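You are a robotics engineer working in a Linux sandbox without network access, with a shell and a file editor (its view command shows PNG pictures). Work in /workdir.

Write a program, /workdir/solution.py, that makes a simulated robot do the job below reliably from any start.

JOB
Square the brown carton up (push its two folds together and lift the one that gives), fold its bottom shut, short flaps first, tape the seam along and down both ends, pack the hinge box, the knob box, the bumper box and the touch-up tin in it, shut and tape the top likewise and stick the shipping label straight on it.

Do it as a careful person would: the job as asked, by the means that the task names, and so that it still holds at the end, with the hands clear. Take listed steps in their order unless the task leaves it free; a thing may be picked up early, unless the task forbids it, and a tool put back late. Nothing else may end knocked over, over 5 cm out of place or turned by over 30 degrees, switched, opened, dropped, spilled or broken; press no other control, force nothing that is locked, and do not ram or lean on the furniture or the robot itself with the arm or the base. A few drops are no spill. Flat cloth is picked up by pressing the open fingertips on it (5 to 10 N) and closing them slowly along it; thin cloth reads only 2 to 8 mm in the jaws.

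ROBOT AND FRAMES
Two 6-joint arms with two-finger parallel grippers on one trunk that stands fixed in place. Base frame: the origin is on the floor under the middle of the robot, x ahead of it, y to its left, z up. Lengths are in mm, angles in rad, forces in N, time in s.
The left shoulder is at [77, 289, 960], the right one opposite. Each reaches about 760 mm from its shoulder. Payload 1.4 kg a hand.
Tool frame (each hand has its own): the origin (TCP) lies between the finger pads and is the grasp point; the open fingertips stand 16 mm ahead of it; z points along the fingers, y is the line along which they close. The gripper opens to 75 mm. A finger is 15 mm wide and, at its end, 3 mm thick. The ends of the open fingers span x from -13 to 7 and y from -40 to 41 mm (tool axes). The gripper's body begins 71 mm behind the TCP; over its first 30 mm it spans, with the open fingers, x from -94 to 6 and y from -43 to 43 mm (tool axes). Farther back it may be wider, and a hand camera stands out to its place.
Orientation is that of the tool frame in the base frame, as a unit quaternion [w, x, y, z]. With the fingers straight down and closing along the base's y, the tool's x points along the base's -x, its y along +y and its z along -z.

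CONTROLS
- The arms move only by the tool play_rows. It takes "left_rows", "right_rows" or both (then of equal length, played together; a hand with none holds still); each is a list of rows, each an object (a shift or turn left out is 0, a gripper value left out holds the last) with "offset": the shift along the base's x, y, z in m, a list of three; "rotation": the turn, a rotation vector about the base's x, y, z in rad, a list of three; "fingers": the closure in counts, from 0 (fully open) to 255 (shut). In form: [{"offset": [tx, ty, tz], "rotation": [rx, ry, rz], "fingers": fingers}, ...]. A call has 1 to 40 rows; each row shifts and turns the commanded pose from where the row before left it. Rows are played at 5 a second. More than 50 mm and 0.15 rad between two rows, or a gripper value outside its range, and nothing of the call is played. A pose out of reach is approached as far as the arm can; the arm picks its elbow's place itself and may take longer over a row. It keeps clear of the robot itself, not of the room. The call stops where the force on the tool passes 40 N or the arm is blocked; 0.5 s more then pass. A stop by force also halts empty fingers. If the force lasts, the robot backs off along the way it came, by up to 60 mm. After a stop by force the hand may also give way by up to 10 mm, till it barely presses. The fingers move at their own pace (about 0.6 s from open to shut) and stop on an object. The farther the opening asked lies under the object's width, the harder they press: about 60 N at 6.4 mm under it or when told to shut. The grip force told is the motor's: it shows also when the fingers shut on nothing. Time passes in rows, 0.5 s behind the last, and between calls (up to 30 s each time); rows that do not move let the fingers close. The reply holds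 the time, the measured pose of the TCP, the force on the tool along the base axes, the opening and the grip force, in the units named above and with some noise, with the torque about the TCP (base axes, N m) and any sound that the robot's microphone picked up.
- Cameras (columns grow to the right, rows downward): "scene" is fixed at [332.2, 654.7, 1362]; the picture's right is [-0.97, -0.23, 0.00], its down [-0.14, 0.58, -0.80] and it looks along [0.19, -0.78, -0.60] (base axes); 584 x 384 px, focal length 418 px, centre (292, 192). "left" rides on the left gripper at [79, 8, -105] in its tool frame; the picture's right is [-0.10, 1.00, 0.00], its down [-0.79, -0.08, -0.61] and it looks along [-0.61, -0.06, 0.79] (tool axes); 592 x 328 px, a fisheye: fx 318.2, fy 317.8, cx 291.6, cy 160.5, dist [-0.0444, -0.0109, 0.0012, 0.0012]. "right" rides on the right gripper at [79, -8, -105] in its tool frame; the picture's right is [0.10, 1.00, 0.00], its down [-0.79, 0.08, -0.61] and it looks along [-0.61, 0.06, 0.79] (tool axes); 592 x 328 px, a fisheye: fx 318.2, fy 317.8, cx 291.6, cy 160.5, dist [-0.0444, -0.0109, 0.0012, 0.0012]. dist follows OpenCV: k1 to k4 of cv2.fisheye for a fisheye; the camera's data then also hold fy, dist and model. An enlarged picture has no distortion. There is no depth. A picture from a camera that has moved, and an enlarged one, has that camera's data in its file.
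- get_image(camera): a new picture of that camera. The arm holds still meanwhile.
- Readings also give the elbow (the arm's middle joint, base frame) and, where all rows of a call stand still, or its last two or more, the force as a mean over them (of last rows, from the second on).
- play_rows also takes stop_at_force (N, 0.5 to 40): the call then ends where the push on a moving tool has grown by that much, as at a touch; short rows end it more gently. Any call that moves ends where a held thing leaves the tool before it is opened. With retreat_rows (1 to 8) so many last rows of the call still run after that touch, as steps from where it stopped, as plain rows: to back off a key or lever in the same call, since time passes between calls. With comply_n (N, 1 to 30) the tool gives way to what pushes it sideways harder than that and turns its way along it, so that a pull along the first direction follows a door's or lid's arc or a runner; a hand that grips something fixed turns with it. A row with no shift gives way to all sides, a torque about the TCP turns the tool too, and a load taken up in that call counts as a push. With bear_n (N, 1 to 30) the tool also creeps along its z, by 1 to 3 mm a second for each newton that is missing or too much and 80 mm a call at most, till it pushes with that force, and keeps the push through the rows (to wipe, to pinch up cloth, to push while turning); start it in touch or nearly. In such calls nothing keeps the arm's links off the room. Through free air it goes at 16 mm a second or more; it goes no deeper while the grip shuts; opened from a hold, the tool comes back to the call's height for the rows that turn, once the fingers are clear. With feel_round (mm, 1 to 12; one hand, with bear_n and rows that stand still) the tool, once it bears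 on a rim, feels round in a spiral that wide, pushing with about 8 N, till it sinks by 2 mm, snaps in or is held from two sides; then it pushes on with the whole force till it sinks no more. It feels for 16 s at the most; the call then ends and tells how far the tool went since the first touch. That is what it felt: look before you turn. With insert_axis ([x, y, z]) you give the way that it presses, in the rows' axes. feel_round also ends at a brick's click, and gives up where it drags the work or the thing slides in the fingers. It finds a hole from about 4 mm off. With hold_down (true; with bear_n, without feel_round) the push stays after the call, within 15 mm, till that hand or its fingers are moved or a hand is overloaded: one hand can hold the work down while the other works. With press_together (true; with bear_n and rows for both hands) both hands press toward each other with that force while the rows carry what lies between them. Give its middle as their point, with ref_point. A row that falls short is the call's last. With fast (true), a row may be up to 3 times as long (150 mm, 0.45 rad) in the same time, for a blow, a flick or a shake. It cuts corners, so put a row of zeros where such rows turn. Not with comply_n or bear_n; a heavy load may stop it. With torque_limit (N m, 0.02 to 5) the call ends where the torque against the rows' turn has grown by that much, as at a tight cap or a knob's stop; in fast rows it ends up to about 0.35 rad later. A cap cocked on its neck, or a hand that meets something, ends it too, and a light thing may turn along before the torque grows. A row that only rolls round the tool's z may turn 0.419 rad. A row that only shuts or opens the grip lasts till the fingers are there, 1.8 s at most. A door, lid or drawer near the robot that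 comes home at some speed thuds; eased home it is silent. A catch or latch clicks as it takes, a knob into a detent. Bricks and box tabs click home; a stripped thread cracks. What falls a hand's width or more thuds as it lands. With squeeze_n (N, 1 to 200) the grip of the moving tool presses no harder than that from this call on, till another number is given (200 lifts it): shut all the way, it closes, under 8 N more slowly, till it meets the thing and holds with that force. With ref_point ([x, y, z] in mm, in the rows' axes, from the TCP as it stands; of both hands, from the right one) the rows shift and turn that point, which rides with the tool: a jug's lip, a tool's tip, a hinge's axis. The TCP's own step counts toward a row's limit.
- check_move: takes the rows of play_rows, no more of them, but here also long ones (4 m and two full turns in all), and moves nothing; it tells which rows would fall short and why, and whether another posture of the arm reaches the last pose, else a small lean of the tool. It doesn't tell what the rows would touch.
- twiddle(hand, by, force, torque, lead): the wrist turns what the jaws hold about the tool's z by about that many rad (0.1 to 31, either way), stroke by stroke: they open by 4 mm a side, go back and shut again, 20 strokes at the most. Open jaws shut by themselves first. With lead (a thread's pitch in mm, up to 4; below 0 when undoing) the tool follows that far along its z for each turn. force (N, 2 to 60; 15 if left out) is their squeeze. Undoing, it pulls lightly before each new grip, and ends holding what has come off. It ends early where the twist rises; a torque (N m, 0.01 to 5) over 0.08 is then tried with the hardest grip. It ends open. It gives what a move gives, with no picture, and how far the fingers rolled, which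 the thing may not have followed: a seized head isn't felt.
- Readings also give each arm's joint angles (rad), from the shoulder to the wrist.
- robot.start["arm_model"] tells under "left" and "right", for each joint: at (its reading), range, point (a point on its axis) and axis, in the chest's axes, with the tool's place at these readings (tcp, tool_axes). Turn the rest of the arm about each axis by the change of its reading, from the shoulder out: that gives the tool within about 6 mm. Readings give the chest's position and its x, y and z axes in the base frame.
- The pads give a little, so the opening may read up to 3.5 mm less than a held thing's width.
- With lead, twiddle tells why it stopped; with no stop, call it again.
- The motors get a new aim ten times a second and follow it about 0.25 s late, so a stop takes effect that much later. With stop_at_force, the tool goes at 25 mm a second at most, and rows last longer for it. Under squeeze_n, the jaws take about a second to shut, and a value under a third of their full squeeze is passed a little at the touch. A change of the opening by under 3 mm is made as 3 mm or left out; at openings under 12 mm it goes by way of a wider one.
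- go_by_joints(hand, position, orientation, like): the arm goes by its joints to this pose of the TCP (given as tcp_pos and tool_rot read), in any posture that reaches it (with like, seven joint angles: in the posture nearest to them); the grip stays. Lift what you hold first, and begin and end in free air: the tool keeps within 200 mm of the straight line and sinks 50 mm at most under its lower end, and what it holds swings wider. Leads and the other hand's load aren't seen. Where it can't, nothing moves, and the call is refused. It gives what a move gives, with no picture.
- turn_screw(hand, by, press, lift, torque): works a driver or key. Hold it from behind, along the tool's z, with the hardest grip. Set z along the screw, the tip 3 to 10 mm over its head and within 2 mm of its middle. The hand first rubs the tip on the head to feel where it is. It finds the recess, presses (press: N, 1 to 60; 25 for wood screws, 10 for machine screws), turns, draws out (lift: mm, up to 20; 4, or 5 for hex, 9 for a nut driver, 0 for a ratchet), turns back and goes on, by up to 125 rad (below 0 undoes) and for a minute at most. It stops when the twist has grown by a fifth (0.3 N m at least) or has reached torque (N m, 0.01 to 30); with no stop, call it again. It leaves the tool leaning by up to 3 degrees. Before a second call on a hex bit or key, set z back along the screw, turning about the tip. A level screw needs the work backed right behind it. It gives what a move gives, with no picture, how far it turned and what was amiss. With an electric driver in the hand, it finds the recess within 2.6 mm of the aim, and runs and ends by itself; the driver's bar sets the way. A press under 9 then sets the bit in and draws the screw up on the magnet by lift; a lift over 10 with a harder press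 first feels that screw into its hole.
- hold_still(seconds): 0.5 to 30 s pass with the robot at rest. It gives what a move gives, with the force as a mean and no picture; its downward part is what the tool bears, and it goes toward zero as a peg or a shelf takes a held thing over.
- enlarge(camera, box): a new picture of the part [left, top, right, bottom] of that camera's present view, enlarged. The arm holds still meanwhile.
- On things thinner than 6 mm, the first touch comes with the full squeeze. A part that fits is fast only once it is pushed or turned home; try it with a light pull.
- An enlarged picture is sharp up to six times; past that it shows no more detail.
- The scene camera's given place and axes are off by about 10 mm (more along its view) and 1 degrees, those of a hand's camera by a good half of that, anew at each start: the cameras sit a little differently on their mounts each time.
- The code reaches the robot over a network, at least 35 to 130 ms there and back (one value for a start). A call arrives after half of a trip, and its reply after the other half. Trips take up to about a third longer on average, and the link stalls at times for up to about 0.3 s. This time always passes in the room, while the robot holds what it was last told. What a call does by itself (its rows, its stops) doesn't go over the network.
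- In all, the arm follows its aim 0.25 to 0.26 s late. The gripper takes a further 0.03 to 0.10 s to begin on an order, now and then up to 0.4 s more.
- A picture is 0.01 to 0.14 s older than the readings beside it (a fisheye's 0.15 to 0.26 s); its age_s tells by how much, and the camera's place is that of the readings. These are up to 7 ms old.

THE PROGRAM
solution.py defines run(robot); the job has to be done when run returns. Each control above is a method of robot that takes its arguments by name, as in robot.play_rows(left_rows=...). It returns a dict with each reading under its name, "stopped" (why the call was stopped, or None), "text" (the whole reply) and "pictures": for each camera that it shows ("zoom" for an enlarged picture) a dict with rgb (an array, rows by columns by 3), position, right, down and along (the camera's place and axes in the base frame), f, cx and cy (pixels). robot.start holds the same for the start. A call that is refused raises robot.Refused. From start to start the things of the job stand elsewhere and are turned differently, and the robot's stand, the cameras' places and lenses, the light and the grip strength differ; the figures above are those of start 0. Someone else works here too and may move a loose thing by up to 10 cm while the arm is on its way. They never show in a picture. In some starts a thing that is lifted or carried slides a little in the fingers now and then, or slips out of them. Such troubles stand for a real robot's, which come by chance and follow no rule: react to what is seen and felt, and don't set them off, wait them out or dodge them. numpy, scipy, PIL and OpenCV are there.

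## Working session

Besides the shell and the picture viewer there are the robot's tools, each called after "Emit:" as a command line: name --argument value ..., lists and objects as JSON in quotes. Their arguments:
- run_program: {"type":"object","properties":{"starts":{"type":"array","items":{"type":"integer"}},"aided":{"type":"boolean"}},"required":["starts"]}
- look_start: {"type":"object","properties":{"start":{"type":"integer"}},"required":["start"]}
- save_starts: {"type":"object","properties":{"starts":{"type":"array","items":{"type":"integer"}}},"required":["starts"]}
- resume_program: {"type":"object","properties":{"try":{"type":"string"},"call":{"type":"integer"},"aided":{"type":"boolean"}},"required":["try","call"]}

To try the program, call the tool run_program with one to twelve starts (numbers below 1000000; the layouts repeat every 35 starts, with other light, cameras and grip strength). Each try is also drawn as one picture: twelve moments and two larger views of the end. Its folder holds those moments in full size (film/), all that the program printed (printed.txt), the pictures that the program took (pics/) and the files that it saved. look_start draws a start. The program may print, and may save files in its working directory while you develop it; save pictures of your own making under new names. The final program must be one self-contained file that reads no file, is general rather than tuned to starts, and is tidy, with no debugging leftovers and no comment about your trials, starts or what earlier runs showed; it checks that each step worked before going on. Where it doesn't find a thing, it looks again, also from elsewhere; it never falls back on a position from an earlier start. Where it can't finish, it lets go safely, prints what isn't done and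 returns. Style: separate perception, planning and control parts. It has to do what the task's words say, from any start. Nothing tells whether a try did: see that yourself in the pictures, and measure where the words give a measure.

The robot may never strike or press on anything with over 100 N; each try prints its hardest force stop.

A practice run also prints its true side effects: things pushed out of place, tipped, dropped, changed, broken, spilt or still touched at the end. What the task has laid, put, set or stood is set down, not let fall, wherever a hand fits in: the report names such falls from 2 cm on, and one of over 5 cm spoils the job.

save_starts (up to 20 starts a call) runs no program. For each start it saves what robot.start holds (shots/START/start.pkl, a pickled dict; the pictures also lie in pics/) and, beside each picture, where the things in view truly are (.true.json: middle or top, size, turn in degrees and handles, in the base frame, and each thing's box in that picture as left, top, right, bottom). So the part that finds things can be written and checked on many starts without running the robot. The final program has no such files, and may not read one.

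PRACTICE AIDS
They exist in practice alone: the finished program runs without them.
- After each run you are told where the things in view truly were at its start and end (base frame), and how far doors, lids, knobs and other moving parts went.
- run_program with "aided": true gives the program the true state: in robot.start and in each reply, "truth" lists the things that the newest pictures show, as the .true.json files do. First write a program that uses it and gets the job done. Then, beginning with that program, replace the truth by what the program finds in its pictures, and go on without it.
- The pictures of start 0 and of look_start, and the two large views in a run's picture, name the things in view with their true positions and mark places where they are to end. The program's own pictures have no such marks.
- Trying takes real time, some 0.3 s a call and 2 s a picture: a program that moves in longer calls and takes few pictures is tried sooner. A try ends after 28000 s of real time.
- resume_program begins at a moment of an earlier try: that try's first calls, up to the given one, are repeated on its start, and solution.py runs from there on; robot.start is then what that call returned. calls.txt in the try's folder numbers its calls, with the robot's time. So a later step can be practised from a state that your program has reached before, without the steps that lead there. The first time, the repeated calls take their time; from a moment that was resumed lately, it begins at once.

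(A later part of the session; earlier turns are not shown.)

Emit:
run_program --starts '[8,12,17,22,28,3,5,10]' --aided true

```text
start 8: the program ran to its end; ended at 1520 s after 789 calls; force stops 0; side effects: none; picture: runs/068_start8/film.png
truly, at the start (base frame, mm): brown carton middle [425.0, 155.0, 742.0], turned -90.0 degrees; hinge box middle [325.0, -199.0, 762.0], turned -158.0 degrees; brown carton inside top [380.0, 155.0, 828.0], turned -90.0 degrees; knob box middle [343.0, -383.0, 765.0], turned -12.0 degrees; bumper box middle [368.0, -297.0, 754.0], turned 104.0 degrees; touch-up tin middle [454.0, -314.0, 758.0], turned -143.0 degrees; shipping label middle [615.0, -260.0, 815.0], turned -90.0 degrees; brown carton front bottom flap middle [331.0, 155.0, 742.0], turned to 0.0 degrees (shut 90.0, open 0.0); brown carton left bottom flap middle [335.0, 190.0, 749.0], turned to 0.0 degrees (shut 90.0, open 0.0); brown carton back bottom flap middle [331.0, -15.0, 752.0], turned to 0.0 degrees (shut 90.0, open 0.0); brown carton left wall middle [425.0, 190.0, 749.0], turned to 2.0 degrees (shut 90.0, open 0.0); brown carton back wall middle [425.0, -15.0, 752.0], turned to 178.0 degrees (shut 90.0, open 0.0); brown carton front top flap middle [519.0, 155.0, 742.0], turned to 0.0 degrees (shut 90.0, open 0.0); brown carton left top flap middle [515.0, 190.0, 749.0], turned to 0.0 degrees (shut 90.0, open 0.0); brown carton back top flap middle [519.0, -15.0, 752.0], turned to 0.0 degrees (shut 90.0, open 0.0); red tape gun middle [444.0, 402.0, 769.0], turned 5.0 degrees
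truly, at the end (base frame, mm): brown carton middle [448.0, -43.0, 792.0], turned -159.0 degrees; shipping label middle [428.0, -9.0, 845.0], turned -71.0 degrees; label feeder middle [463.0, -243.0, 777.0], turned -100.0 degrees; green profile block middle [370.0, -500.0, 761.0], turned -90.0 degrees; orange profile block middle [320.0, -558.0, 761.0], turned -90.0 degrees; red tape gun middle [449.0, 406.0, 769.0], turned 6.0 degrees; brown carton right top flap middle [340.0, 11.0, 834.0], turned to 96.5 degrees (shut 90.0, open 0.0); yellow profile block middle [490.0, -500.0, 761.0], turned -90.0 degrees; red profile block middle [430.0, -558.0, 761.0], turned -90.0 degrees; brown carton right wall middle [300.0, -6.0, 792.0], turned to 87.9 degrees (shut 90.0, open 0.0); brown carton front top flap middle [432.0, -2.0, 843.0], turned to 90.5 degrees (shut 90.0, open 0.0)
truly, parts that move: brown carton front bottom flap turns from 90 (shut) to 0 (open) degrees: 0 at the start, 0 to 90.7 on the way, 90 at the end; brown carton left bottom flap turns from 90 (shut) to 0 (open) degrees: 0 at the start, 0 to 162.4 on the way, 89.7 at the end; brown carton back bottom flap turns from 90 (shut) to 0 (open) degrees: 0 at the start, 0 to 90.7 on the way, 90 at the end; brown carton left wall turns from 90 (shut) to 0 (open) degrees: 2 at the start, 2 to 135 on the way, 87.9 at the end; brown carton back wall turns from 90 (shut) to 0 (open) degrees: 178 at the start, 45 to 178 on the way, 92.1 at the end; brown carton front top flap turns from 90 (shut) to 0 (open) degrees: 0 at the start, -1.6 to 90.5 on the way, 90.5 at the end; brown carton left top flap turns from 90 (shut) to 0 (open) degrees: 0 at the start, 0 to 163.7 on the way, 99.2 at the end; brown carton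 back top flap turns from 90 (shut) to 0 (open) degrees: 0 at the start, 0 to 90.4 on the way, 90.1 at the end
Trouble: the tape gun's roller is stuck.

start 12: the program ran to its end; ended at 1755 s after 931 calls; force stops 0; side effects: none; picture: runs/068_start12/film.png
truly, at the start (base frame, mm): hinge box middle [384.0, -140.0, 762.0], turned 46.0 degrees; brown carton inside top [330.0, 205.0, 828.0], turned -90.0 degrees; knob box middle [246.0, -306.0, 765.0], turned 170.0 degrees; bumper box middle [578.0, -13.0, 754.0], turned -106.0 degrees; touch-up tin middle [439.0, -305.0, 758.0], turned -91.0 degrees; shipping label middle [565.0, -210.0, 815.0], turned -90.0 degrees; brown carton back bottom flap middle [281.0, 35.0, 752.0], turned to 0.0 degrees (shut 90.0, open 0.0); brown carton front bottom flap middle [281.0, 205.0, 742.0], turned to 0.0 degrees (shut 90.0, open 0.0); brown carton back wall middle [375.0, 35.0, 752.0], turned to 178.0 degrees (shut 90.0, open 0.0); brown carton left bottom flap middle [285.0, 240.0, 749.0], turned to 0.0 degrees (shut 90.0, open 0.0); brown carton left wall middle [375.0, 240.0, 749.0], turned to 2.0 degrees (shut 90.0, open 0.0); brown carton back top flap middle [469.0, 35.0, 752.0], turned to 0.0 degrees (shut 90.0, open 0.0); brown carton front top flap middle [469.0, 205.0, 742.0], turned to 0.0 degrees (shut 90.0, open 0.0); brown carton left top flap middle [465.0, 240.0, 749.0], turned to 0.0 degrees (shut 90.0, open 0.0); label feeder middle [591.0, -210.0, 777.0], turned -90.0 degrees; red tape gun middle [394.0, 452.0, 769.0], turned 5.0 degrees
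truly, at the end (base frame, mm): brown carton middle [434.0, -32.0, 792.0], turned -155.0 degrees; shipping label middle [414.0, 7.0, 845.0], turned -66.0 degrees; green profile block middle [320.0, -450.0, 761.0], turned -90.0 degrees; yellow profile block middle [440.0, -450.0, 761.0], turned -90.0 degrees; orange profile block middle [270.0, -508.0, 761.0], turned -90.0 degrees; red profile block middle [380.0, -508.0, 761.0], turned -90.0 degrees; red tape gun middle [395.0, 452.0, 769.0], turned 5.0 degrees; brown carton right top flap middle [329.0, 13.0, 833.0], turned to 98.8 degrees (shut 90.0, open 0.0); brown carton front top flap middle [416.0, 7.0, 843.0], turned to 90.5 degrees (shut 90.0, open 0.0); purple profile block middle [490.0, -508.0, 761.0], turned -90.0 degrees; brown carton right wall middle [290.0, -4.0, 792.0], turned to 92.0 degrees (shut 90.0, open 0.0); label feeder middle [591.0, -210.0, 777.0], turned -90.0 degrees
truly, parts that move: brown carton back bottom flap turns from 90 (shut) to 0 (open) degrees: 0 at the start, 0 to 90.5 on the way, 90 at the end; brown carton front bottom flap turns from 90 (shut) to 0 (open) degrees: 0 at the start, -0.4 to 90.4 on the way, 90 at the end; brown carton back wall turns from 90 (shut) to 0 (open) degrees: 178 at the start, 45 to 178 on the way, 88 at the end; brown carton left bottom flap turns from 90 (shut) to 0 (open) degrees: 0 at the start, 0 to 164.7 on the way, 89.7 at the end; brown carton left wall turns from 90 (shut) to 0 (open) degrees: 2 at the start, 2 to 135 on the way, 92 at the end; brown carton back top flap turns from 90 (shut) to 0 (open) degrees: 0 at the start, 0 to 90.5 on the way, 90.2 at the end; brown carton front top flap turns from 90 (shut) to 0 (open) degrees: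 0 at the start, -1.4 to 90.5 on the way, 90.5 at the end; brown carton left top flap turns from 90 (shut) to 0 (open) degrees: 0 at the start, 0 to 162.3 on the way, 98.1 at the end
Trouble: the hinge box has been moved.
Trouble: the tape gun's roller is stuck.
Trouble: the tape gun's roller is stuck.

start 17: the program ran to its end; ended at 3654 s after 1793 calls; force stops 0; side effects: parcel back top is still touched; parcel front top is still touched; parcel gun is still touched; picture: runs/068_start17/film.png
truly, at the start (base frame, mm): brown carton middle [456.0, 155.0, 742.0], turned -89.0 degrees; hinge box middle [476.0, -197.0, 762.0], turned -139.0 degrees; brown carton inside top [412.0, 154.0, 828.0], turned -89.0 degrees; knob box middle [567.0, -355.0, 765.0], turned 106.0 degrees; bumper box middle [702.0, -87.0, 754.0], turned -73.0 degrees; touch-up tin middle [372.0, -322.0, 758.0], turned -172.0 degrees; shipping label middle [665.0, -210.0, 815.0], turned -90.0 degrees; orange profile block middle [370.0, -508.0, 761.0], turned -90.0 degrees; green profile block middle [420.0, -450.0, 761.0], turned -90.0 degrees; brown carton front bottom flap middle [363.0, 153.0, 742.0], turned to 0.0 degrees (shut 90.0, open 0.0); brown carton back bottom flap middle [366.0, -17.0, 752.0], turned to 0.0 degrees (shut 90.0, open 0.0); brown carton left bottom flap middle [366.0, 188.0, 749.0], turned to 0.0 degrees (shut 90.0, open 0.0); red profile block middle [480.0, -508.0, 761.0], turned -90.0 degrees; brown carton right bottom flap middle [371.0, -52.0, 745.0], turned to -0.0 degrees (shut 90.0, open 0.0); brown carton back wall middle [460.0, -15.0, 752.0], turned to 178.0 degrees (shut 90.0, open 0.0); brown carton left wall middle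 [456.0, 190.0, 749.0], turned to 2.0 degrees (shut 90.0, open 0.0)
truly, at the end (base frame, mm): brown carton middle [450.0, -35.0, 792.0], turned -155.0 degrees; shipping label middle [665.0, -211.0, 815.0], turned -90.0 degrees; brown carton left top flap middle [484.0, 74.0, 831.0], turned to 101.2 degrees (shut 90.0, open 0.0); brown carton front top flap middle [432.0, 4.0, 843.0], turned to 90.5 degrees (shut 90.0, open 0.0); brown carton back top flap middle [390.0, 81.0, 843.0], turned to 90.5 degrees (shut 90.0, open 0.0); red tape gun middle [243.0, -32.0, 991.0], turned 174.0 degrees; brown carton left wall middle [522.0, 93.0, 792.0], turned to 87.7 degrees (shut 90.0, open 0.0); brown carton right top flap middle [338.0, 11.0, 832.0], turned to 99.1 degrees (shut 90.0, open 0.0); brown carton back wall middle [372.0, 120.0, 792.0], turned to 92.3 degrees (shut 90.0, open 0.0); brown carton front bottom flap middle [432.0, 4.0, 742.0], turned to 90.0 degrees (shut 90.0, open 0.0); label feeder middle [691.0, -210.0, 777.0], turned -90.0 degrees; leaflet middle [855.0, 184.0, 873.0], turned -91.0 degrees
truly, parts that move: brown carton front bottom flap turns from 90 (shut) to 0 (open) degrees: 0 at the start, -0.6 to 90.6 on the way, 90 at the end; brown carton back bottom flap turns from 90 (shut) to 0 (open) degrees: 0 at the start, 0 to 90.5 on the way, 90 at the end; brown carton left bottom flap turns from 90 (shut) to 0 (open) degrees: 0 at the start, 0 to 156.6 on the way, 89.7 at the end; brown carton right bottom flap turns from 90 (shut) to 0 (open) degrees: -0 at the start, -0 to 159.3 on the way, 89.7 at the end; brown carton back wall turns from 90 (shut) to 0 (open) degrees: 178 at the start, 45 to 178 on the way, 92.3 at the end; brown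 carton left wall turns from 90 (shut) to 0 (open) degrees: 2 at the start, 2 to 135 on the way, 87.7 at the end; brown carton right wall turns from 90 (shut) to 0 (open) degrees: 2 at the start, 2 to 135 on the way, 87.7 at the end; brown carton left top flap turns from 90 (shut) to 0 (open) degrees: 0 at the start, 0 to 165.8 on the way, 101.2 at the end
Trouble: the tape gun's roller is stuck.
Trouble: the tape gun's roller is stuck.
Trouble: the goods do not stay where they are put.
Trouble: the goods do not stay where they are put.
Trouble: the goods do not stay where they are put.
Trouble: a short flap does not stay down.
Trouble: the tape gun's roller is stuck.
Trouble: the tape gun's roller is stuck.
Trouble: the tape gun's roller is stuck.
Trouble: the tape gun's roller is stuck.

start 22: the program ran to its end; ended at 1250 s after 653 calls; force stops 0; side effects: none; picture: runs/068_start22/film.png
truly, at the start (base frame, mm): hinge box middle [423.0, -132.0, 762.0], turned 36.0 degrees; brown carton inside top [451.0, 304.0, 828.0], turned -92.0 degrees; knob box middle [522.0, -55.0, 765.0], turned 100.0 degrees; bumper box middle [737.0, -73.0, 754.0], turned -17.0 degrees; touch-up tin middle [513.0, -281.0, 758.0], turned -50.0 degrees; shipping label middle [660.0, -196.0, 815.0], turned -114.0 degrees; orange profile block middle [420.0, -458.0, 761.0], turned -90.0 degrees; green profile block middle [470.0, -400.0, 761.0], turned -90.0 degrees; brown carton back bottom flap middle [394.0, 136.0, 752.0], turned to 0.0 degrees (shut 90.0, open 0.0); brown carton right bottom flap middle [397.0, 101.0, 745.0], turned to -0.0 degrees (shut 90.0, open 0.0); brown carton front bottom flap middle [402.0, 306.0, 742.0], turned to 0.0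 degrees (shut 90.0, open 0.0); red profile block middle [530.0, -458.0, 761.0], turned -90.0 degrees; brown carton back wall middle [488.0, 132.0, 752.0], turned to 178.0 degrees (shut 90.0, open 0.0); brown carton left bottom flap middle [407.0, 341.0, 749.0], turned to 0.0 degrees (shut 90.0, open 0.0); brown carton right wall middle [487.0, 97.0, 745.0], turned to 2.0 degrees (shut 90.0, open 0.0); yellow profile block middle [590.0, -400.0, 761.0], turned -90.0 degrees
truly, at the end (base frame, mm): brown carton middle [494.0, 65.0, 792.0], turned -66.0 degrees; hinge box middle [371.0, -382.0, 762.0], turned 0.0 degrees; brown carton inside top [415.0, 30.0, 748.0], turned -66.0 degrees; knob box middle [466.0, 53.0, 771.0], turned 113.0 degrees; bumper box middle [506.0, -109.0, 754.0], turned 27.0 degrees; touch-up tin middle [513.0, -281.0, 758.0], turned -50.0 degrees; shipping label middle [660.0, -196.0, 815.0], turned -114.0 degrees; brown carton right top flap middle [465.0, -85.0, 882.0], turned to 0.0 degrees (shut 90.0, open 0.0); brown carton back top flap middle [338.0, -10.0, 886.0], turned to 0.9 degrees (shut 90.0, open 0.0); brown carton right wall middle [465.0, -85.0, 792.0], turned to 87.8 degrees (shut 90.0, open 0.0); brown carton back wall middle [338.0, -11.0, 792.0], turned to 92.2 degrees (shut 90.0, open 0.0); brown carton front top flap middle [494.0, 65.0, 886.0], turned to 0.1 degrees (shut 90.0, open 0.0); brown carton right bottom flap middle [446.0, -46.0, 746.0], turned to 90.0 degrees (shut 90.0, open 0.0); brown carton back bottom flap middle [377.0, 7.0, 742.0], turned to 90.0 degrees (shut 90.0, open 0.0); brown carton left top flap middle [367.0, 138.0, 882.0], turned to 1.0 degrees (shut 90.0, open 0.0); green profile block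 middle [470.0, -400.0, 761.0], turned -90.0 degrees
truly, parts that move: brown carton back bottom flap turns from 90 (shut) to 0 (open) degrees: 0 at the start, 0 to 90.6 on the way, 90 at the end; brown carton right bottom flap turns from 90 (shut) to 0 (open) degrees: -0 at the start, -0 to 155.3 on the way, 90 at the end; brown carton front bottom flap turns from 90 (shut) to 0 (open) degrees: 0 at the start, 0 to 90.5 on the way, 90.2 at the end; brown carton back wall turns from 90 (shut) to 0 (open) degrees: 178 at the start, 45 to 178 on the way, 92.2 at the end; brown carton left bottom flap turns from 90 (shut) to 0 (open) degrees: 0 at the start, 0 to 159.9 on the way, 90 at the end; brown carton right wall turns from 90 (shut) to 0 (open) degrees: 2 at the start, 2 to 135 on the way, 87.8 at the end; brown carton left wall turns from 90 (shut) to 0 (open) degrees: 2 at the start, 2 to 135 on the way, 87.8 at the end; brown carton back top flap turns from 90 (shut) to 0 (open) degrees: 0 at the start, 0 to 1.7 on the way, 0.9 at the end
Trouble: there is no room to grip the bumper box.
Trouble: there is no room to grip the bumper box.
Trouble: there is no room to grip the bumper box.
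Trouble: there is no room to grip the bumper box.

start 28: the program ran to its end; ended at 264 s after 148 calls; force stops 0; side effects: none; picture: runs/068_start28/film.png
truly, at the start (base frame, mm): brown carton middle [502.0, 199.0, 742.0], turned -72.0 degrees; hinge box middle [601.0, -407.0, 762.0], turned 10.0 degrees; brown carton inside top [460.0, 185.0, 828.0], turned -72.0 degrees; knob box middle [575.0, -127.0, 765.0], turned 0.0 degrees; bumper box middle [569.0, -233.0, 754.0], turned -24.0 degrees; touch-up tin middle [494.0, -345.0, 758.0], turned -119.0 degrees; shipping label middle [775.0, -266.0, 815.0], turned -99.0 degrees; brown carton front bottom flap middle [413.0, 170.0, 742.0], turned to 0.0 degrees (shut 90.0, open 0.0); brown carton left bottom flap middle [406.0, 205.0, 749.0], turned to 0.0 degrees (shut 90.0, open 0.0); brown carton back bottom flap middle [465.0, 9.0, 752.0], turned to 0.0 degrees (shut 90.0, open 0.0); brown carton right bottom flap middle [480.0, -24.0, 745.0], turned to -0.0 degrees (shut 90.0, open 0.0); brown carton left wall middle [491.0, 233.0, 749.0], turned to 2.0 degrees (shut 90.0, open 0.0); brown carton back wall middle [554.0, 37.0, 752.0], turned to 178.0 degrees (shut 90.0, open 0.0); orange profile block middle [470.0, -558.0, 761.0], turned -90.0 degrees; green profile block middle [520.0, -500.0, 761.0], turned -90.0 degrees; brown carton left top flap middle [577.0, 260.0, 749.0], turned to 0.0 degrees (shut 90.0, open 0.0)
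truly, at the end (base frame, mm): brown carton middle [502.0, 199.0, 742.0], turned -72.0 degrees; hinge box middle [601.0, -407.0, 762.0], turned 10.0 degrees; brown carton inside top [460.0, 185.0, 828.0], turned -72.0 degrees; knob box middle [420.0, -296.0, 765.0], turned 61.0 degrees; bumper box middle [421.0, -473.0, 754.0], turned 1.0 degrees; touch-up tin middle [494.0, -345.0, 758.0], turned -119.0 degrees; shipping label middle [775.0, -266.0, 815.0], turned -99.0 degrees; brown carton back bottom flap middle [465.0, 9.0, 752.0], turned to 0.0 degrees (shut 90.0, open 0.0); brown carton left wall middle [491.0, 233.0, 749.0], turned to 2.0 degrees (shut 90.0, open 0.0); brown carton back wall middle [554.0, 37.0, 752.0], turned to 178.0 degrees (shut 90.0, open 0.0); brown carton left bottom flap middle [406.0, 205.0, 749.0], turned to 0.0 degrees (shut 90.0, open 0.0); brown carton left top flap middle [577.0, 260.0, 749.0], turned to 0.0 degrees (shut 90.0, open 0.0); brown carton front bottom flap middle [413.0, 170.0, 742.0], turned to 0.0 degrees (shut 90.0, open 0.0); brown carton front top flap middle [592.0, 228.0, 742.0], turned to 0.0 degrees (shut 90.0, open 0.0); brown carton back top flap middle [644.0, 66.0, 752.0], turned to 0.0 degrees (shut 90.0, open 0.0); red tape gun middle [688.0, 427.0, 769.0], turned 5.0 degrees
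truly, parts that move: brown carton front bottom flap turns from 90 (shut) to 0 (open) degrees: 0 at the start, 0 to 0 on the way, 0 at the end; brown carton left bottom flap turns from 90 (shut) to 0 (open) degrees: 0 at the start, 0 to 0 on the way, 0 at the end; brown carton back bottom flap turns from 90 (shut) to 0 (open) degrees: 0 at the start, 0 to 0 on the way, 0 at the end; brown carton right bottom flap turns from 90 (shut) to 0 (open) degrees: -0 at the start, -0 to -0 on the way, -0 at the end; brown carton left wall turns from 90 (shut) to 0 (open) degrees: 2 at the start, 2 to 2 on the way, 2 at the end; brown carton back wall turns from 90 (shut) to 0 (open) degrees: 178 at the start, 178 to 178 on the way, 178 at the end; brown carton left top flap turns from 90 (shut) to 0 (open) degrees: 0 at the start, 0 to 0 on the way, 0 at the end; brown carton front top flap turns from 90 (shut) to 0 (open) degrees: 0 at the start, 0 to 0 on the way, 0 at the end
Trouble: there is no place to turn the tape gun round.
Trouble: there is no place to turn the tape gun round.
Trouble: there is no place to turn the tape gun round.
Trouble: there is no place to turn the tape gun round.

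start 3: the program ran to its end; ended at 996 s after 479 calls; force stops 0; side effects: none; picture: runs/068_start3/film.png
truly, at the start (base frame, mm): brown carton middle [464.0, 142.0, 742.0], turned -103.0 degrees; hinge box middle [415.0, -220.0, 762.0], turned -132.0 degrees; brown carton inside top [421.0, 151.0, 828.0], turned -103.0 degrees; knob box middle [307.0, -166.0, 765.0], turned 161.0 degrees; bumper box middle [368.0, -339.0, 754.0], turned 54.0 degrees; touch-up tin middle [559.0, -402.0, 758.0], turned 153.0 degrees; shipping label middle [603.0, -248.0, 815.0], turned -105.0 degrees; orange profile block middle [320.0, -558.0, 761.0], turned -90.0 degrees; green profile block middle [370.0, -500.0, 761.0], turned -90.0 degrees; red profile block middle [430.0, -558.0, 761.0], turned -90.0 degrees; brown carton back bottom flap middle [335.0, -4.0, 752.0], turned to 0.0 degrees (shut 90.0, open 0.0); brown carton front bottom flap middle [373.0, 162.0, 742.0], turned to 0.0 degrees (shut 90.0, open 0.0); yellow profile block middle [490.0, -500.0, 761.0], turned -90.0 degrees; brown carton left bottom flap middle [384.0, 196.0, 749.0], turned to 0.0 degrees (shut 90.0, open 0.0); brown carton back wall middle [427.0, -24.0, 752.0], turned to 178.0 degrees (shut 90.0, open 0.0); brown carton right wall middle [419.0, -59.0, 745.0], turned to 2.0 degrees (shut 90.0, open 0.0)
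truly, at the end (base frame, mm): brown carton middle [295.0, 172.0, 876.0], turned -135.0 degrees; hinge box middle [432.0, -426.0, 762.0], turned -180.0 degrees; brown carton inside top [357.0, 110.0, 921.0], turned -135.0 degrees; knob box middle [269.0, -424.0, 765.0], turned -180.0 degrees; bumper box middle [368.0, -339.0, 754.0], turned 54.0 degrees; touch-up tin middle [559.0, -402.0, 758.0], turned 153.0 degrees; shipping label middle [603.0, -248.0, 815.0], turned -105.0 degrees; brown carton front bottom flap middle [317.0, 150.0, 958.0], turned to 45.1 degrees (shut 90.0, open 0.0); brown carton back bottom flap middle [413.0, 45.0, 970.0], turned to 1.4 degrees (shut 90.0, open 0.0); brown carton left bottom flap middle [409.0, 165.0, 918.0], turned to 96.5 degrees (shut 90.0, open 0.0); brown carton right bottom flap middle [300.0, 51.0, 919.0], turned to 95.0 degrees (shut 90.0, open 0.0); brown carton left wall middle [441.0, 194.0, 876.0], turned to 87.7 degrees (shut 90.0, open 0.0); brown carton right wall middle [268.0, 22.0, 876.0], turned to 87.7 degrees (shut 90.0, open 0.0); brown carton back wall middle [414.0, 44.0, 876.0], turned to 92.3 degrees (shut 90.0, open 0.0); brown carton front top flap middle [296.0, 171.0, 783.0], turned to 1.3 degrees (shut 90.0, open 0.0); brown carton left top flap middle [441.0, 194.0, 787.0], turned to 0.0 degrees (shut 90.0, open 0.0)
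truly, parts that move: brown carton back bottom flap turns from 90 (shut) to 0 (open) degrees: 0 at the start, 0 to 4.2 on the way, 1.4 at the end; brown carton front bottom flap turns from 90 (shut) to 0 (open) degrees: 0 at the start, -0.1 to 79.3 on the way, 45.1 at the end; brown carton left bottom flap turns from 90 (shut) to 0 (open) degrees: 0 at the start, 0 to 160.8 on the way, 96.5 at the end; brown carton back wall turns from 90 (shut) to 0 (open) degrees: 178 at the start, 45 to 178 on the way, 92.3 at the end; brown carton right wall turns from 90 (shut) to 0 (open) degrees: 2 at the start, 2 to 135 on the way, 87.7 at the end; brown carton left wall turns from 90 (shut) to 0 (open) degrees: 2 at the start, 2 to 135 on the way, 87.7 at the end; brown carton back top flap turns from 90 (shut) to 0 (open) degrees: 0 at the start, -2.1 to 1.2 on the way, 1.2 at the end; brown carton front top flap turns from 90 (shut) to 0 (open) degrees: 0 at the start, 0 to 3 on the way, 1.3 at the end
Trouble: the flat carton does not slide into place.
Trouble: a long flap does not fold.
Trouble: a long flap does not fold.
Trouble: a long flap does not fold.
Trouble: a long flap does not fold.

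start 5: the program ran to its end; ended at 868 s after 446 calls; force stops 1, the hardest at 40 N; side effects: none; picture: runs/068_start5/film.png
truly, at the start (base frame, mm): brown carton middle [496.0, 195.0, 742.0], turned -106.0 degrees; hinge box middle [342.0, -330.0, 762.0], turned -6.0 degrees; brown carton inside top [453.0, 207.0, 828.0], turned -106.0 degrees; knob box middle [496.0, -353.0, 765.0], turned -99.0 degrees; bumper box middle [572.0, -178.0, 754.0], turned 147.0 degrees; touch-up tin middle [665.0, -100.0, 758.0], turned 19.0 degrees; shipping label middle [665.0, -210.0, 815.0], turned -90.0 degrees; orange profile block middle [370.0, -508.0, 761.0], turned -90.0 degrees; green profile block middle [420.0, -450.0, 761.0], turned -90.0 degrees; brown carton back bottom flap middle [360.0, 57.0, 752.0], turned to 0.0 degrees (shut 90.0, open 0.0); brown carton right bottom flap middle [354.0, 22.0, 745.0], turned to -0.0 degrees (shut 90.0, open 0.0); red profile block middle [480.0, -508.0, 761.0], turned -90.0 degrees; brown carton back wall middle [450.0, 32.0, 752.0], turned to 178.0 degrees (shut 90.0, open 0.0); brown carton front bottom flap middle [406.0, 221.0, 742.0], turned to 0.0 degrees (shut 90.0, open 0.0); brown carton right wall middle [441.0, -2.0, 745.0], turned to 2.0 degrees (shut 90.0, open 0.0); yellow profile block middle [540.0, -450.0, 761.0], turned -90.0 degrees
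truly, at the end (base frame, mm): brown carton middle [382.0, 122.0, 876.0], turned -155.0 degrees; hinge box middle [342.0, -330.0, 762.0], turned -6.0 degrees; brown carton inside top [418.0, 43.0, 921.0], turned -155.0 degrees; knob box middle [496.0, -353.0, 765.0], turned -99.0 degrees; bumper box middle [318.0, -430.0, 754.0], turned -179.0 degrees; touch-up tin middle [665.0, -100.0, 758.0], turned 19.0 degrees; shipping label middle [665.0, -210.0, 815.0], turned -90.0 degrees; brown carton front bottom flap middle [400.0, 83.0, 927.0], turned to 90.5 degrees (shut 90.0, open 0.0); brown carton back bottom flap middle [433.0, 2.0, 927.0], turned to 90.6 degrees (shut 90.0, open 0.0); brown carton right bottom flap middle [345.0, 9.0, 917.0], turned to 98.0 degrees (shut 90.0, open 0.0); brown carton back wall middle [452.0, -37.0, 876.0], turned to 91.2 degrees (shut 90.0, open 0.0); brown carton right wall middle [306.0, -9.0, 876.0], turned to 88.8 degrees (shut 90.0, open 0.0); brown carton left bottom flap middle [488.0, 77.0, 917.0], turned to 97.7 degrees (shut 90.0, open 0.0); brown carton left wall middle [527.0, 94.0, 876.0], turned to 88.8 degrees (shut 90.0, open 0.0); brown carton back top flap middle [451.0, -36.0, 783.0], turned to 0.6 degrees (shut 90.0, open 0.0); brown carton front top flap middle [382.0, 122.0, 783.0], turned to 0.4 degrees (shut 90.0, open 0.0)
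truly, parts that move: brown carton back bottom flap turns from 90 (shut) to 0 (open) degrees: 0 at the start, 0 to 90.7 on the way, 90.6 at the end; brown carton right bottom flap turns from 90 (shut) to 0 (open) degrees: -0 at the start, -0 to 161.6 on the way, 98 at the end; brown carton back wall turns from 90 (shut) to 0 (open) degrees: 178 at the start, 45 to 178 on the way, 91.2 at the end; brown carton front bottom flap turns from 90 (shut) to 0 (open) degrees: 0 at the start, 0 to 90.7 on the way, 90.5 at the end; brown carton right wall turns from 90 (shut) to 0 (open) degrees: 2 at the start, 2 to 135 on the way, 88.8 at the end; brown carton left bottom flap turns from 90 (shut) to 0 (open) degrees: 0 at the start, 0 to 161.3 on the way, 97.7 at the end; brown carton left wall turns from 90 (shut) to 0 (open) degrees: 2 at the start, 2 to 135 on the way, 88.8 at the end; brown carton back top flap turns from 90 (shut) to 0 (open) degrees: 0 at the start, 0 to 0.7 on the way, 0.6 at the end
Trouble: the carton's folds do not give.
Trouble: an arm was held up on its way.
Trouble: an arm was held up on its way.

start 10: the program ran to its end; ended at 1880 s after 967 calls; force stops 1, the hardest at 40 N; side effects: none; picture: runs/068_start10/film.png
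truly, at the start (base frame, mm): brown carton middle [420.0, 218.0, 742.0], turned -75.0 degrees; hinge box middle [343.0, -146.0, 762.0], turned 91.0 degrees; brown carton inside top [377.0, 207.0, 828.0], turned -75.0 degrees; knob box middle [453.0, -341.0, 765.0], turned -60.0 degrees; bumper box middle [481.0, -135.0, 754.0], turned -108.0 degrees; touch-up tin middle [457.0, -232.0, 758.0], turned -62.0 degrees; shipping label middle [676.0, -267.0, 815.0], turned -80.0 degrees; brown carton front bottom flap middle [329.0, 194.0, 742.0], turned to 0.0 degrees (shut 90.0, open 0.0); orange profile block middle [370.0, -508.0, 761.0], turned -90.0 degrees; brown carton left bottom flap middle [324.0, 229.0, 749.0], turned to 0.0 degrees (shut 90.0, open 0.0); brown carton back bottom flap middle [374.0, 30.0, 752.0], turned to 0.0 degrees (shut 90.0, open 0.0); green profile block middle [420.0, -450.0, 761.0], turned -90.0 degrees; brown carton left wall middle [410.0, 252.0, 749.0], turned to 2.0 degrees (shut 90.0, open 0.0); brown carton right bottom flap middle [387.0, -3.0, 745.0], turned to -0.0 degrees (shut 90.0, open 0.0); brown carton back wall middle [464.0, 54.0, 752.0], turned to 178.0 degrees (shut 90.0, open 0.0); brown carton right wall middle [474.0, 20.0, 745.0], turned to 2.0 degrees (shut 90.0, open 0.0)
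truly, at the end (base frame, mm): brown carton middle [445.0, -37.0, 792.0], turned -155.0 degrees; shipping label middle [423.0, 4.0, 845.0], turned -64.0 degrees; green profile block middle [420.0, -450.0, 761.0], turned -90.0 degrees; orange profile block middle [370.0, -508.0, 761.0], turned -90.0 degrees; brown carton right top flap middle [337.0, 8.0, 833.0], turned to 97.9 degrees (shut 90.0, open 0.0); red profile block middle [480.0, -508.0, 761.0], turned -90.0 degrees; brown carton right wall middle [298.0, -10.0, 792.0], turned to 90.0 degrees (shut 90.0, open 0.0); brown carton front top flap middle [427.0, 2.0, 842.0], turned to 90.7 degrees (shut 90.0, open 0.0); yellow profile block middle [540.0, -450.0, 761.0], turned -90.0 degrees; label feeder middle [624.0, -271.0, 777.0], turned -81.0 degrees
truly, parts that move: brown carton front bottom flap turns from 90 (shut) to 0 (open) degrees: 0 at the start, -1.4 to 90.8 on the way, 90 at the end; brown carton left bottom flap turns from 90 (shut) to 0 (open) degrees: 0 at the start, 0 to 163.2 on the way, 89.7 at the end; brown carton back bottom flap turns from 90 (shut) to 0 (open) degrees: 0 at the start, -1.4 to 90.8 on the way, 90 at the end; brown carton left wall turns from 90 (shut) to 0 (open) degrees: 2 at the start, 2 to 135 on the way, 90 at the end; brown carton right bottom flap turns from 90 (shut) to 0 (open) degrees: -0 at the start, -0 to 158.1 on the way, 89.8 at the end; brown carton back wall turns from 90 (shut) to 0 (open) degrees: 178 at the start, 45 to 178 on the way, 90 at the end; brown carton right wall turns from 90 (shut) to 0 (open) degrees: 2 at the start, 2 to 135 on the way, 90 at the end; brown carton front top flap turns from 90 (shut) to 0 (open) degrees: 0 at the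 start, -0.3 to 90.7 on the way, 90.7 at the end
Trouble: the hinge box has been moved.
Trouble: an arm was held up on its way.
Trouble: the tape does not hold the flaps shut.
Trouble: an arm was held up on its way.
Trouble: the tape gun has been moved.
```

```bash
cd /workdir; for s in 8 12 10; do echo "#### $s"; grep -E "==|FAIL|GAVE|ERROR|STOP|TEXT|  IN" runs/068_start$s/log.txt | cut -c1-170 | sed 's/ at call / @/; s/ cpu.*//' ; done
```

```text
#### 8
== 1 survey  @70 t115.3
== 2 clear_table  @92 t162.8
== 3 park_gun  @113 t194.3
== 4 square_up  @148 t258.4
== 5 roll_over [(0, 0, 25), 24, 876.7] @167 t298.6
== 6 fold_flaps ['turn', 90] @221 t433.4
  TEXT 266 heard: rip
  TEXT 267 heard: rip
  TEXT 268 heard: rip
  TEXT 273 heard: rip
  TEXT 274 heard: rip
  TEXT 277 heard: rip, rip, rip
  TEXT 278 heard: rip, rip
  TEXT 279 heard: rip
  TEXT 284 heard: rip
  TEXT 285 heard: rip
  TEXT 287 heard: rip
  TEXT 293 heard: snap
== 7 tape_seam  @308 t615.1
== 8 rest ['left'] @309 t622.8
== 9 gather_goods  @309 t622.8
== 10 turn_to ['turn', 90] @346 t693.5
== 11 roll_over [(0, 0, 0), 35, 828.7] @366 t735.0
== 12 roll_over [(-22, 0, 25), 30, 792.55] @384 t774.4
  IN knob box (([  1.1, -55.2, -20.1]), (-0.3)) 0.7777777777777778
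== 13 pack_good ['knob box', -27, 747.4, -59] @438 t862.4
  TEXT 464 the right forearm leant on something, up to 4 N
  IN bumper box (([ -0.9,  57.9, -33.1]), (3.1)) 0.6851851851851852
== 14 pack_good ['bumper box', 22, 745.4, 66] @472 t914.2
  IN hinge box (([  1.9,   2.9, -22.6]), (0.5)) 0.7959183673469388
== 15 pack_good ['hinge box', 3, 747.4] @503 t958.2
  IN touch-up tin (([ 0.3,  3.6, 17.9]), (0.8)) 0.696969696969697
== 16 pack_good ['touch-up tin', 4, 792.4] @530 t997.0
== 17 find_carton  @536 t1006.0
== 18 fold_flaps ['pack', 114] @590 t1132.7
  TEXT 636 heard: rip
  TEXT 637 heard: rip
  TEXT 638 heard: rip
FAIL the tape gun's roller is stuck 4 ['tape_seam', 'start_tape', 'steer']
  TEXT 647 heard: snap
  TEXT 689 heard: rip
  TEXT 690 heard: rip
  TEXT 698 heard: rip
  TEXT 700 heard: rip
  TEXT 702 heard: rip
  TEXT 704 heard: rip, rip, rip
  TEXT 705 heard: rip, rip
  TEXT 706 heard: rip
  TEXT 709 heard: rip
  TEXT 710 heard: rip
  TEXT 718 heard: snap
== 19 tape_seam  @733 t1418.0
== 20 return_gun  @751 t1445.3
== 21 stick_label  @788 t1516.7
== 22 rest ['left', 'right'] @789 t1520.4
#### 12
== 1 survey  @70 t113.5
== 2 clear_table  @130 t218.2
== 3 park_gun  @150 t244.0
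== 4 square_up  @213 t355.9
== 5 roll_over [(0, 0, 25), 24, 876.7] @232 t393.9
== 6 fold_flaps ['turn', 90] @286 t526.8
  TEXT 328 heard: rip
  TEXT 329 heard: rip
  TEXT 330 heard: rip
  TEXT 331 heard: rip
  TEXT 337 heard: rip
  TEXT 340 heard: rip
  TEXT 341 heard: rip
  TEXT 344 heard: rip, rip
  TEXT 345 heard: rip, rip
  TEXT 346 heard: rip
  TEXT 349 heard: rip
  TEXT 351 heard: rip
  TEXT 353 heard: rip
  TEXT 354 heard: rip
  TEXT 356 heard: rip
  TEXT 364 heard: snap
== 7 tape_seam  @378 t714.3
== 8 rest ['left'] @379 t721.7
== 9 gather_goods  @379 t721.7
== 10 turn_to ['turn', 90] @415 t790.5
== 11 roll_over [(0, 0, 0), 35, 828.7] @434 t826.0
== 12 roll_over [(-22, 0, 25), 30, 792.55] @452 t862.0
  IN knob box (([  2. , -57.6, -20.1]), (0.6)) 0.6060606060606061
== 13 pack_good ['knob box', -27, 747.4, -59] @508 t956.3
  IN bumper box (([ -0.8,  57.6, -33.1]), (-2.1)) 0.6444444444444445
== 14 pack_good ['bumper box', 22, 745.4, 66] @543 t1015.7
FAIL the hinge box has been moved 4 ['pack_good', 'take_good', 'approach']
  IN hinge box (([  1.6,   3.9, -22.6]), (1.4)) 0.7435897435897436
== 15 pack_good ['hinge box', 3, 747.4] @593 t1102.9
  IN touch-up tin (([-3.6,  4.5, 17.9]), (0.1)) 0.6666666666666666
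== 16 pack_good ['touch-up tin', 4, 792.4] @627 t1154.8
== 17 find_carton  @634 t1169.9
== 18 fold_flaps ['pack', 114] @688 t1290.4
  TEXT 732 heard: rip
  TEXT 733 heard: rip
  TEXT 734 heard: rip
  TEXT 735 heard: rip
  TEXT 736 heard: rip
FAIL the tape gun's roller is stuck 4 ['tape_seam', 'start_tape', 'steer']
  TEXT 742 heard: snap
  TEXT 782 heard: rip
  TEXT 783 heard: rip
  TEXT 793 heard: rip
FAIL the tape gun's roller is stuck 4 ['tape_seam', 'start_tape', 'steer']
  TEXT 798 heard: snap
  TEXT 838 heard: rip
  TEXT 839 heard: rip
  TEXT 840 heard: rip
  TEXT 843 heard: rip
  TEXT 846 heard: rip
  TEXT 848 heard: rip
  TEXT 850 heard: rip, rip
  TEXT 851 heard: rip
  TEXT 852 heard: rip
  TEXT 855 heard: rip
  TEXT 856 heard: rip
  TEXT 857 heard: rip
  TEXT 860 heard: snap
== 19 tape_seam  @878 t1657.4
== 20 return_gun  @895 t1684.5
== 21 stick_label  @930 t1751.4
== 22 rest ['left', 'right'] @931 t1755.2
#### 10
== 1 survey  @70 t118.1
FAIL the hinge box has been moved 6 ['clear_table', 'gather_goods', 'relocate_good', 'take_good']
== 2 clear_table  @137 t235.9
== 3 park_gun  @156 t265.3
  STOP 196 stopped in row 4 (left hand): the force on the tool passed its limit at 40 N (the readings are from after the stop); the commanded pose is now the measured one
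FAIL an arm was held up on its way 8 ['square_up', 'open_carton', 'break_folds', 'move']
== 4 square_up  @247 t427.9
== 5 roll_over [(0, 0, 25), 24, 876.7] @266 t468.5
== 6 fold_flaps ['turn', 90] @339 t643.1
FAIL the tape does not hold the flaps shut 2 ['tape_seam']
  TEXT 467 heard: rip
  TEXT 468 heard: rip
  TEXT 474 heard: rip
  TEXT 476 heard: rip
  TEXT 477 heard: rip
  TEXT 480 heard: rip, rip
  TEXT 481 heard: rip, rip
  TEXT 482 heard: rip
  TEXT 484 heard: rip
  TEXT 488 heard: rip
  TEXT 489 heard: rip
  TEXT 496 heard: snap
== 7 tape_seam  @510 t1010.9
== 8 rest ['left'] @511 t1018.0
== 9 gather_goods  @511 t1018.0
== 10 turn_to ['turn', 90] @549 t1090.3
== 11 roll_over [(0, 0, 0), 35, 828.7] @567 t1124.2
== 12 roll_over [(-22, 0, 25), 30, 792.55] @585 t1160.8
  IN knob box (([ -0.3, -62.1, -20.1]), (-0.2)) 0.7560975609756098
== 13 pack_good ['knob box', -27, 747.4, -59] @640 t1251.2
  IN bumper box (([  2.1,  56.1, -33.1]), (-1.4)) 0.7142857142857143
== 14 pack_good ['bumper box', 22, 745.4, 66] @672 t1302.4
  IN hinge box (([  2.3,  -2.8, -22.6]), (0.6)) 0.7674418604651163
== 15 pack_good ['hinge box', 3, 747.4] @700 t1342.8
  IN touch-up tin (([ 0.7,  1.4, 17.9]), (0.5)) 0.6551724137931034
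== 16 pack_good ['touch-up tin', 4, 792.4] @727 t1386.3
== 17 find_carton  @733 t1395.2
== 18 fold_flaps ['pack', 114] @785 t1522.7
  TEXT 829 heard: rip
  TEXT 830 heard: rip
  TEXT 836 heard: rip
  TEXT 838 heard: rip
  TEXT 839 heard: rip
  TEXT 842 heard: rip, rip, rip
  TEXT 843 heard: rip, rip
  TEXT 844 heard: rip
  TEXT 848 heard: rip
  TEXT 849 heard: rip
  TEXT 857 heard: snap
== 19 tape_seam  @871 t1697.6
  STOP 881 stopped in row 7 (left hand): the held thing left the tool; the commanded pose is now the measured one [(([491.2, 428.4, 815. ]), [490.7, 459.6, 804.4]), (([ 3
FAIL an arm was held up on its way 7 ['return_gun', 'swing_gun', 'move', 'play']
FAIL the tape gun has been moved 5 ['return_gun', 'swing_gun', 'take_gun', 'approach']
== 20 return_gun  @931 t1805.5
== 21 stick_label  @966 t1876.3
== 22 rest ['left', 'right'] @967 t1880.1
```

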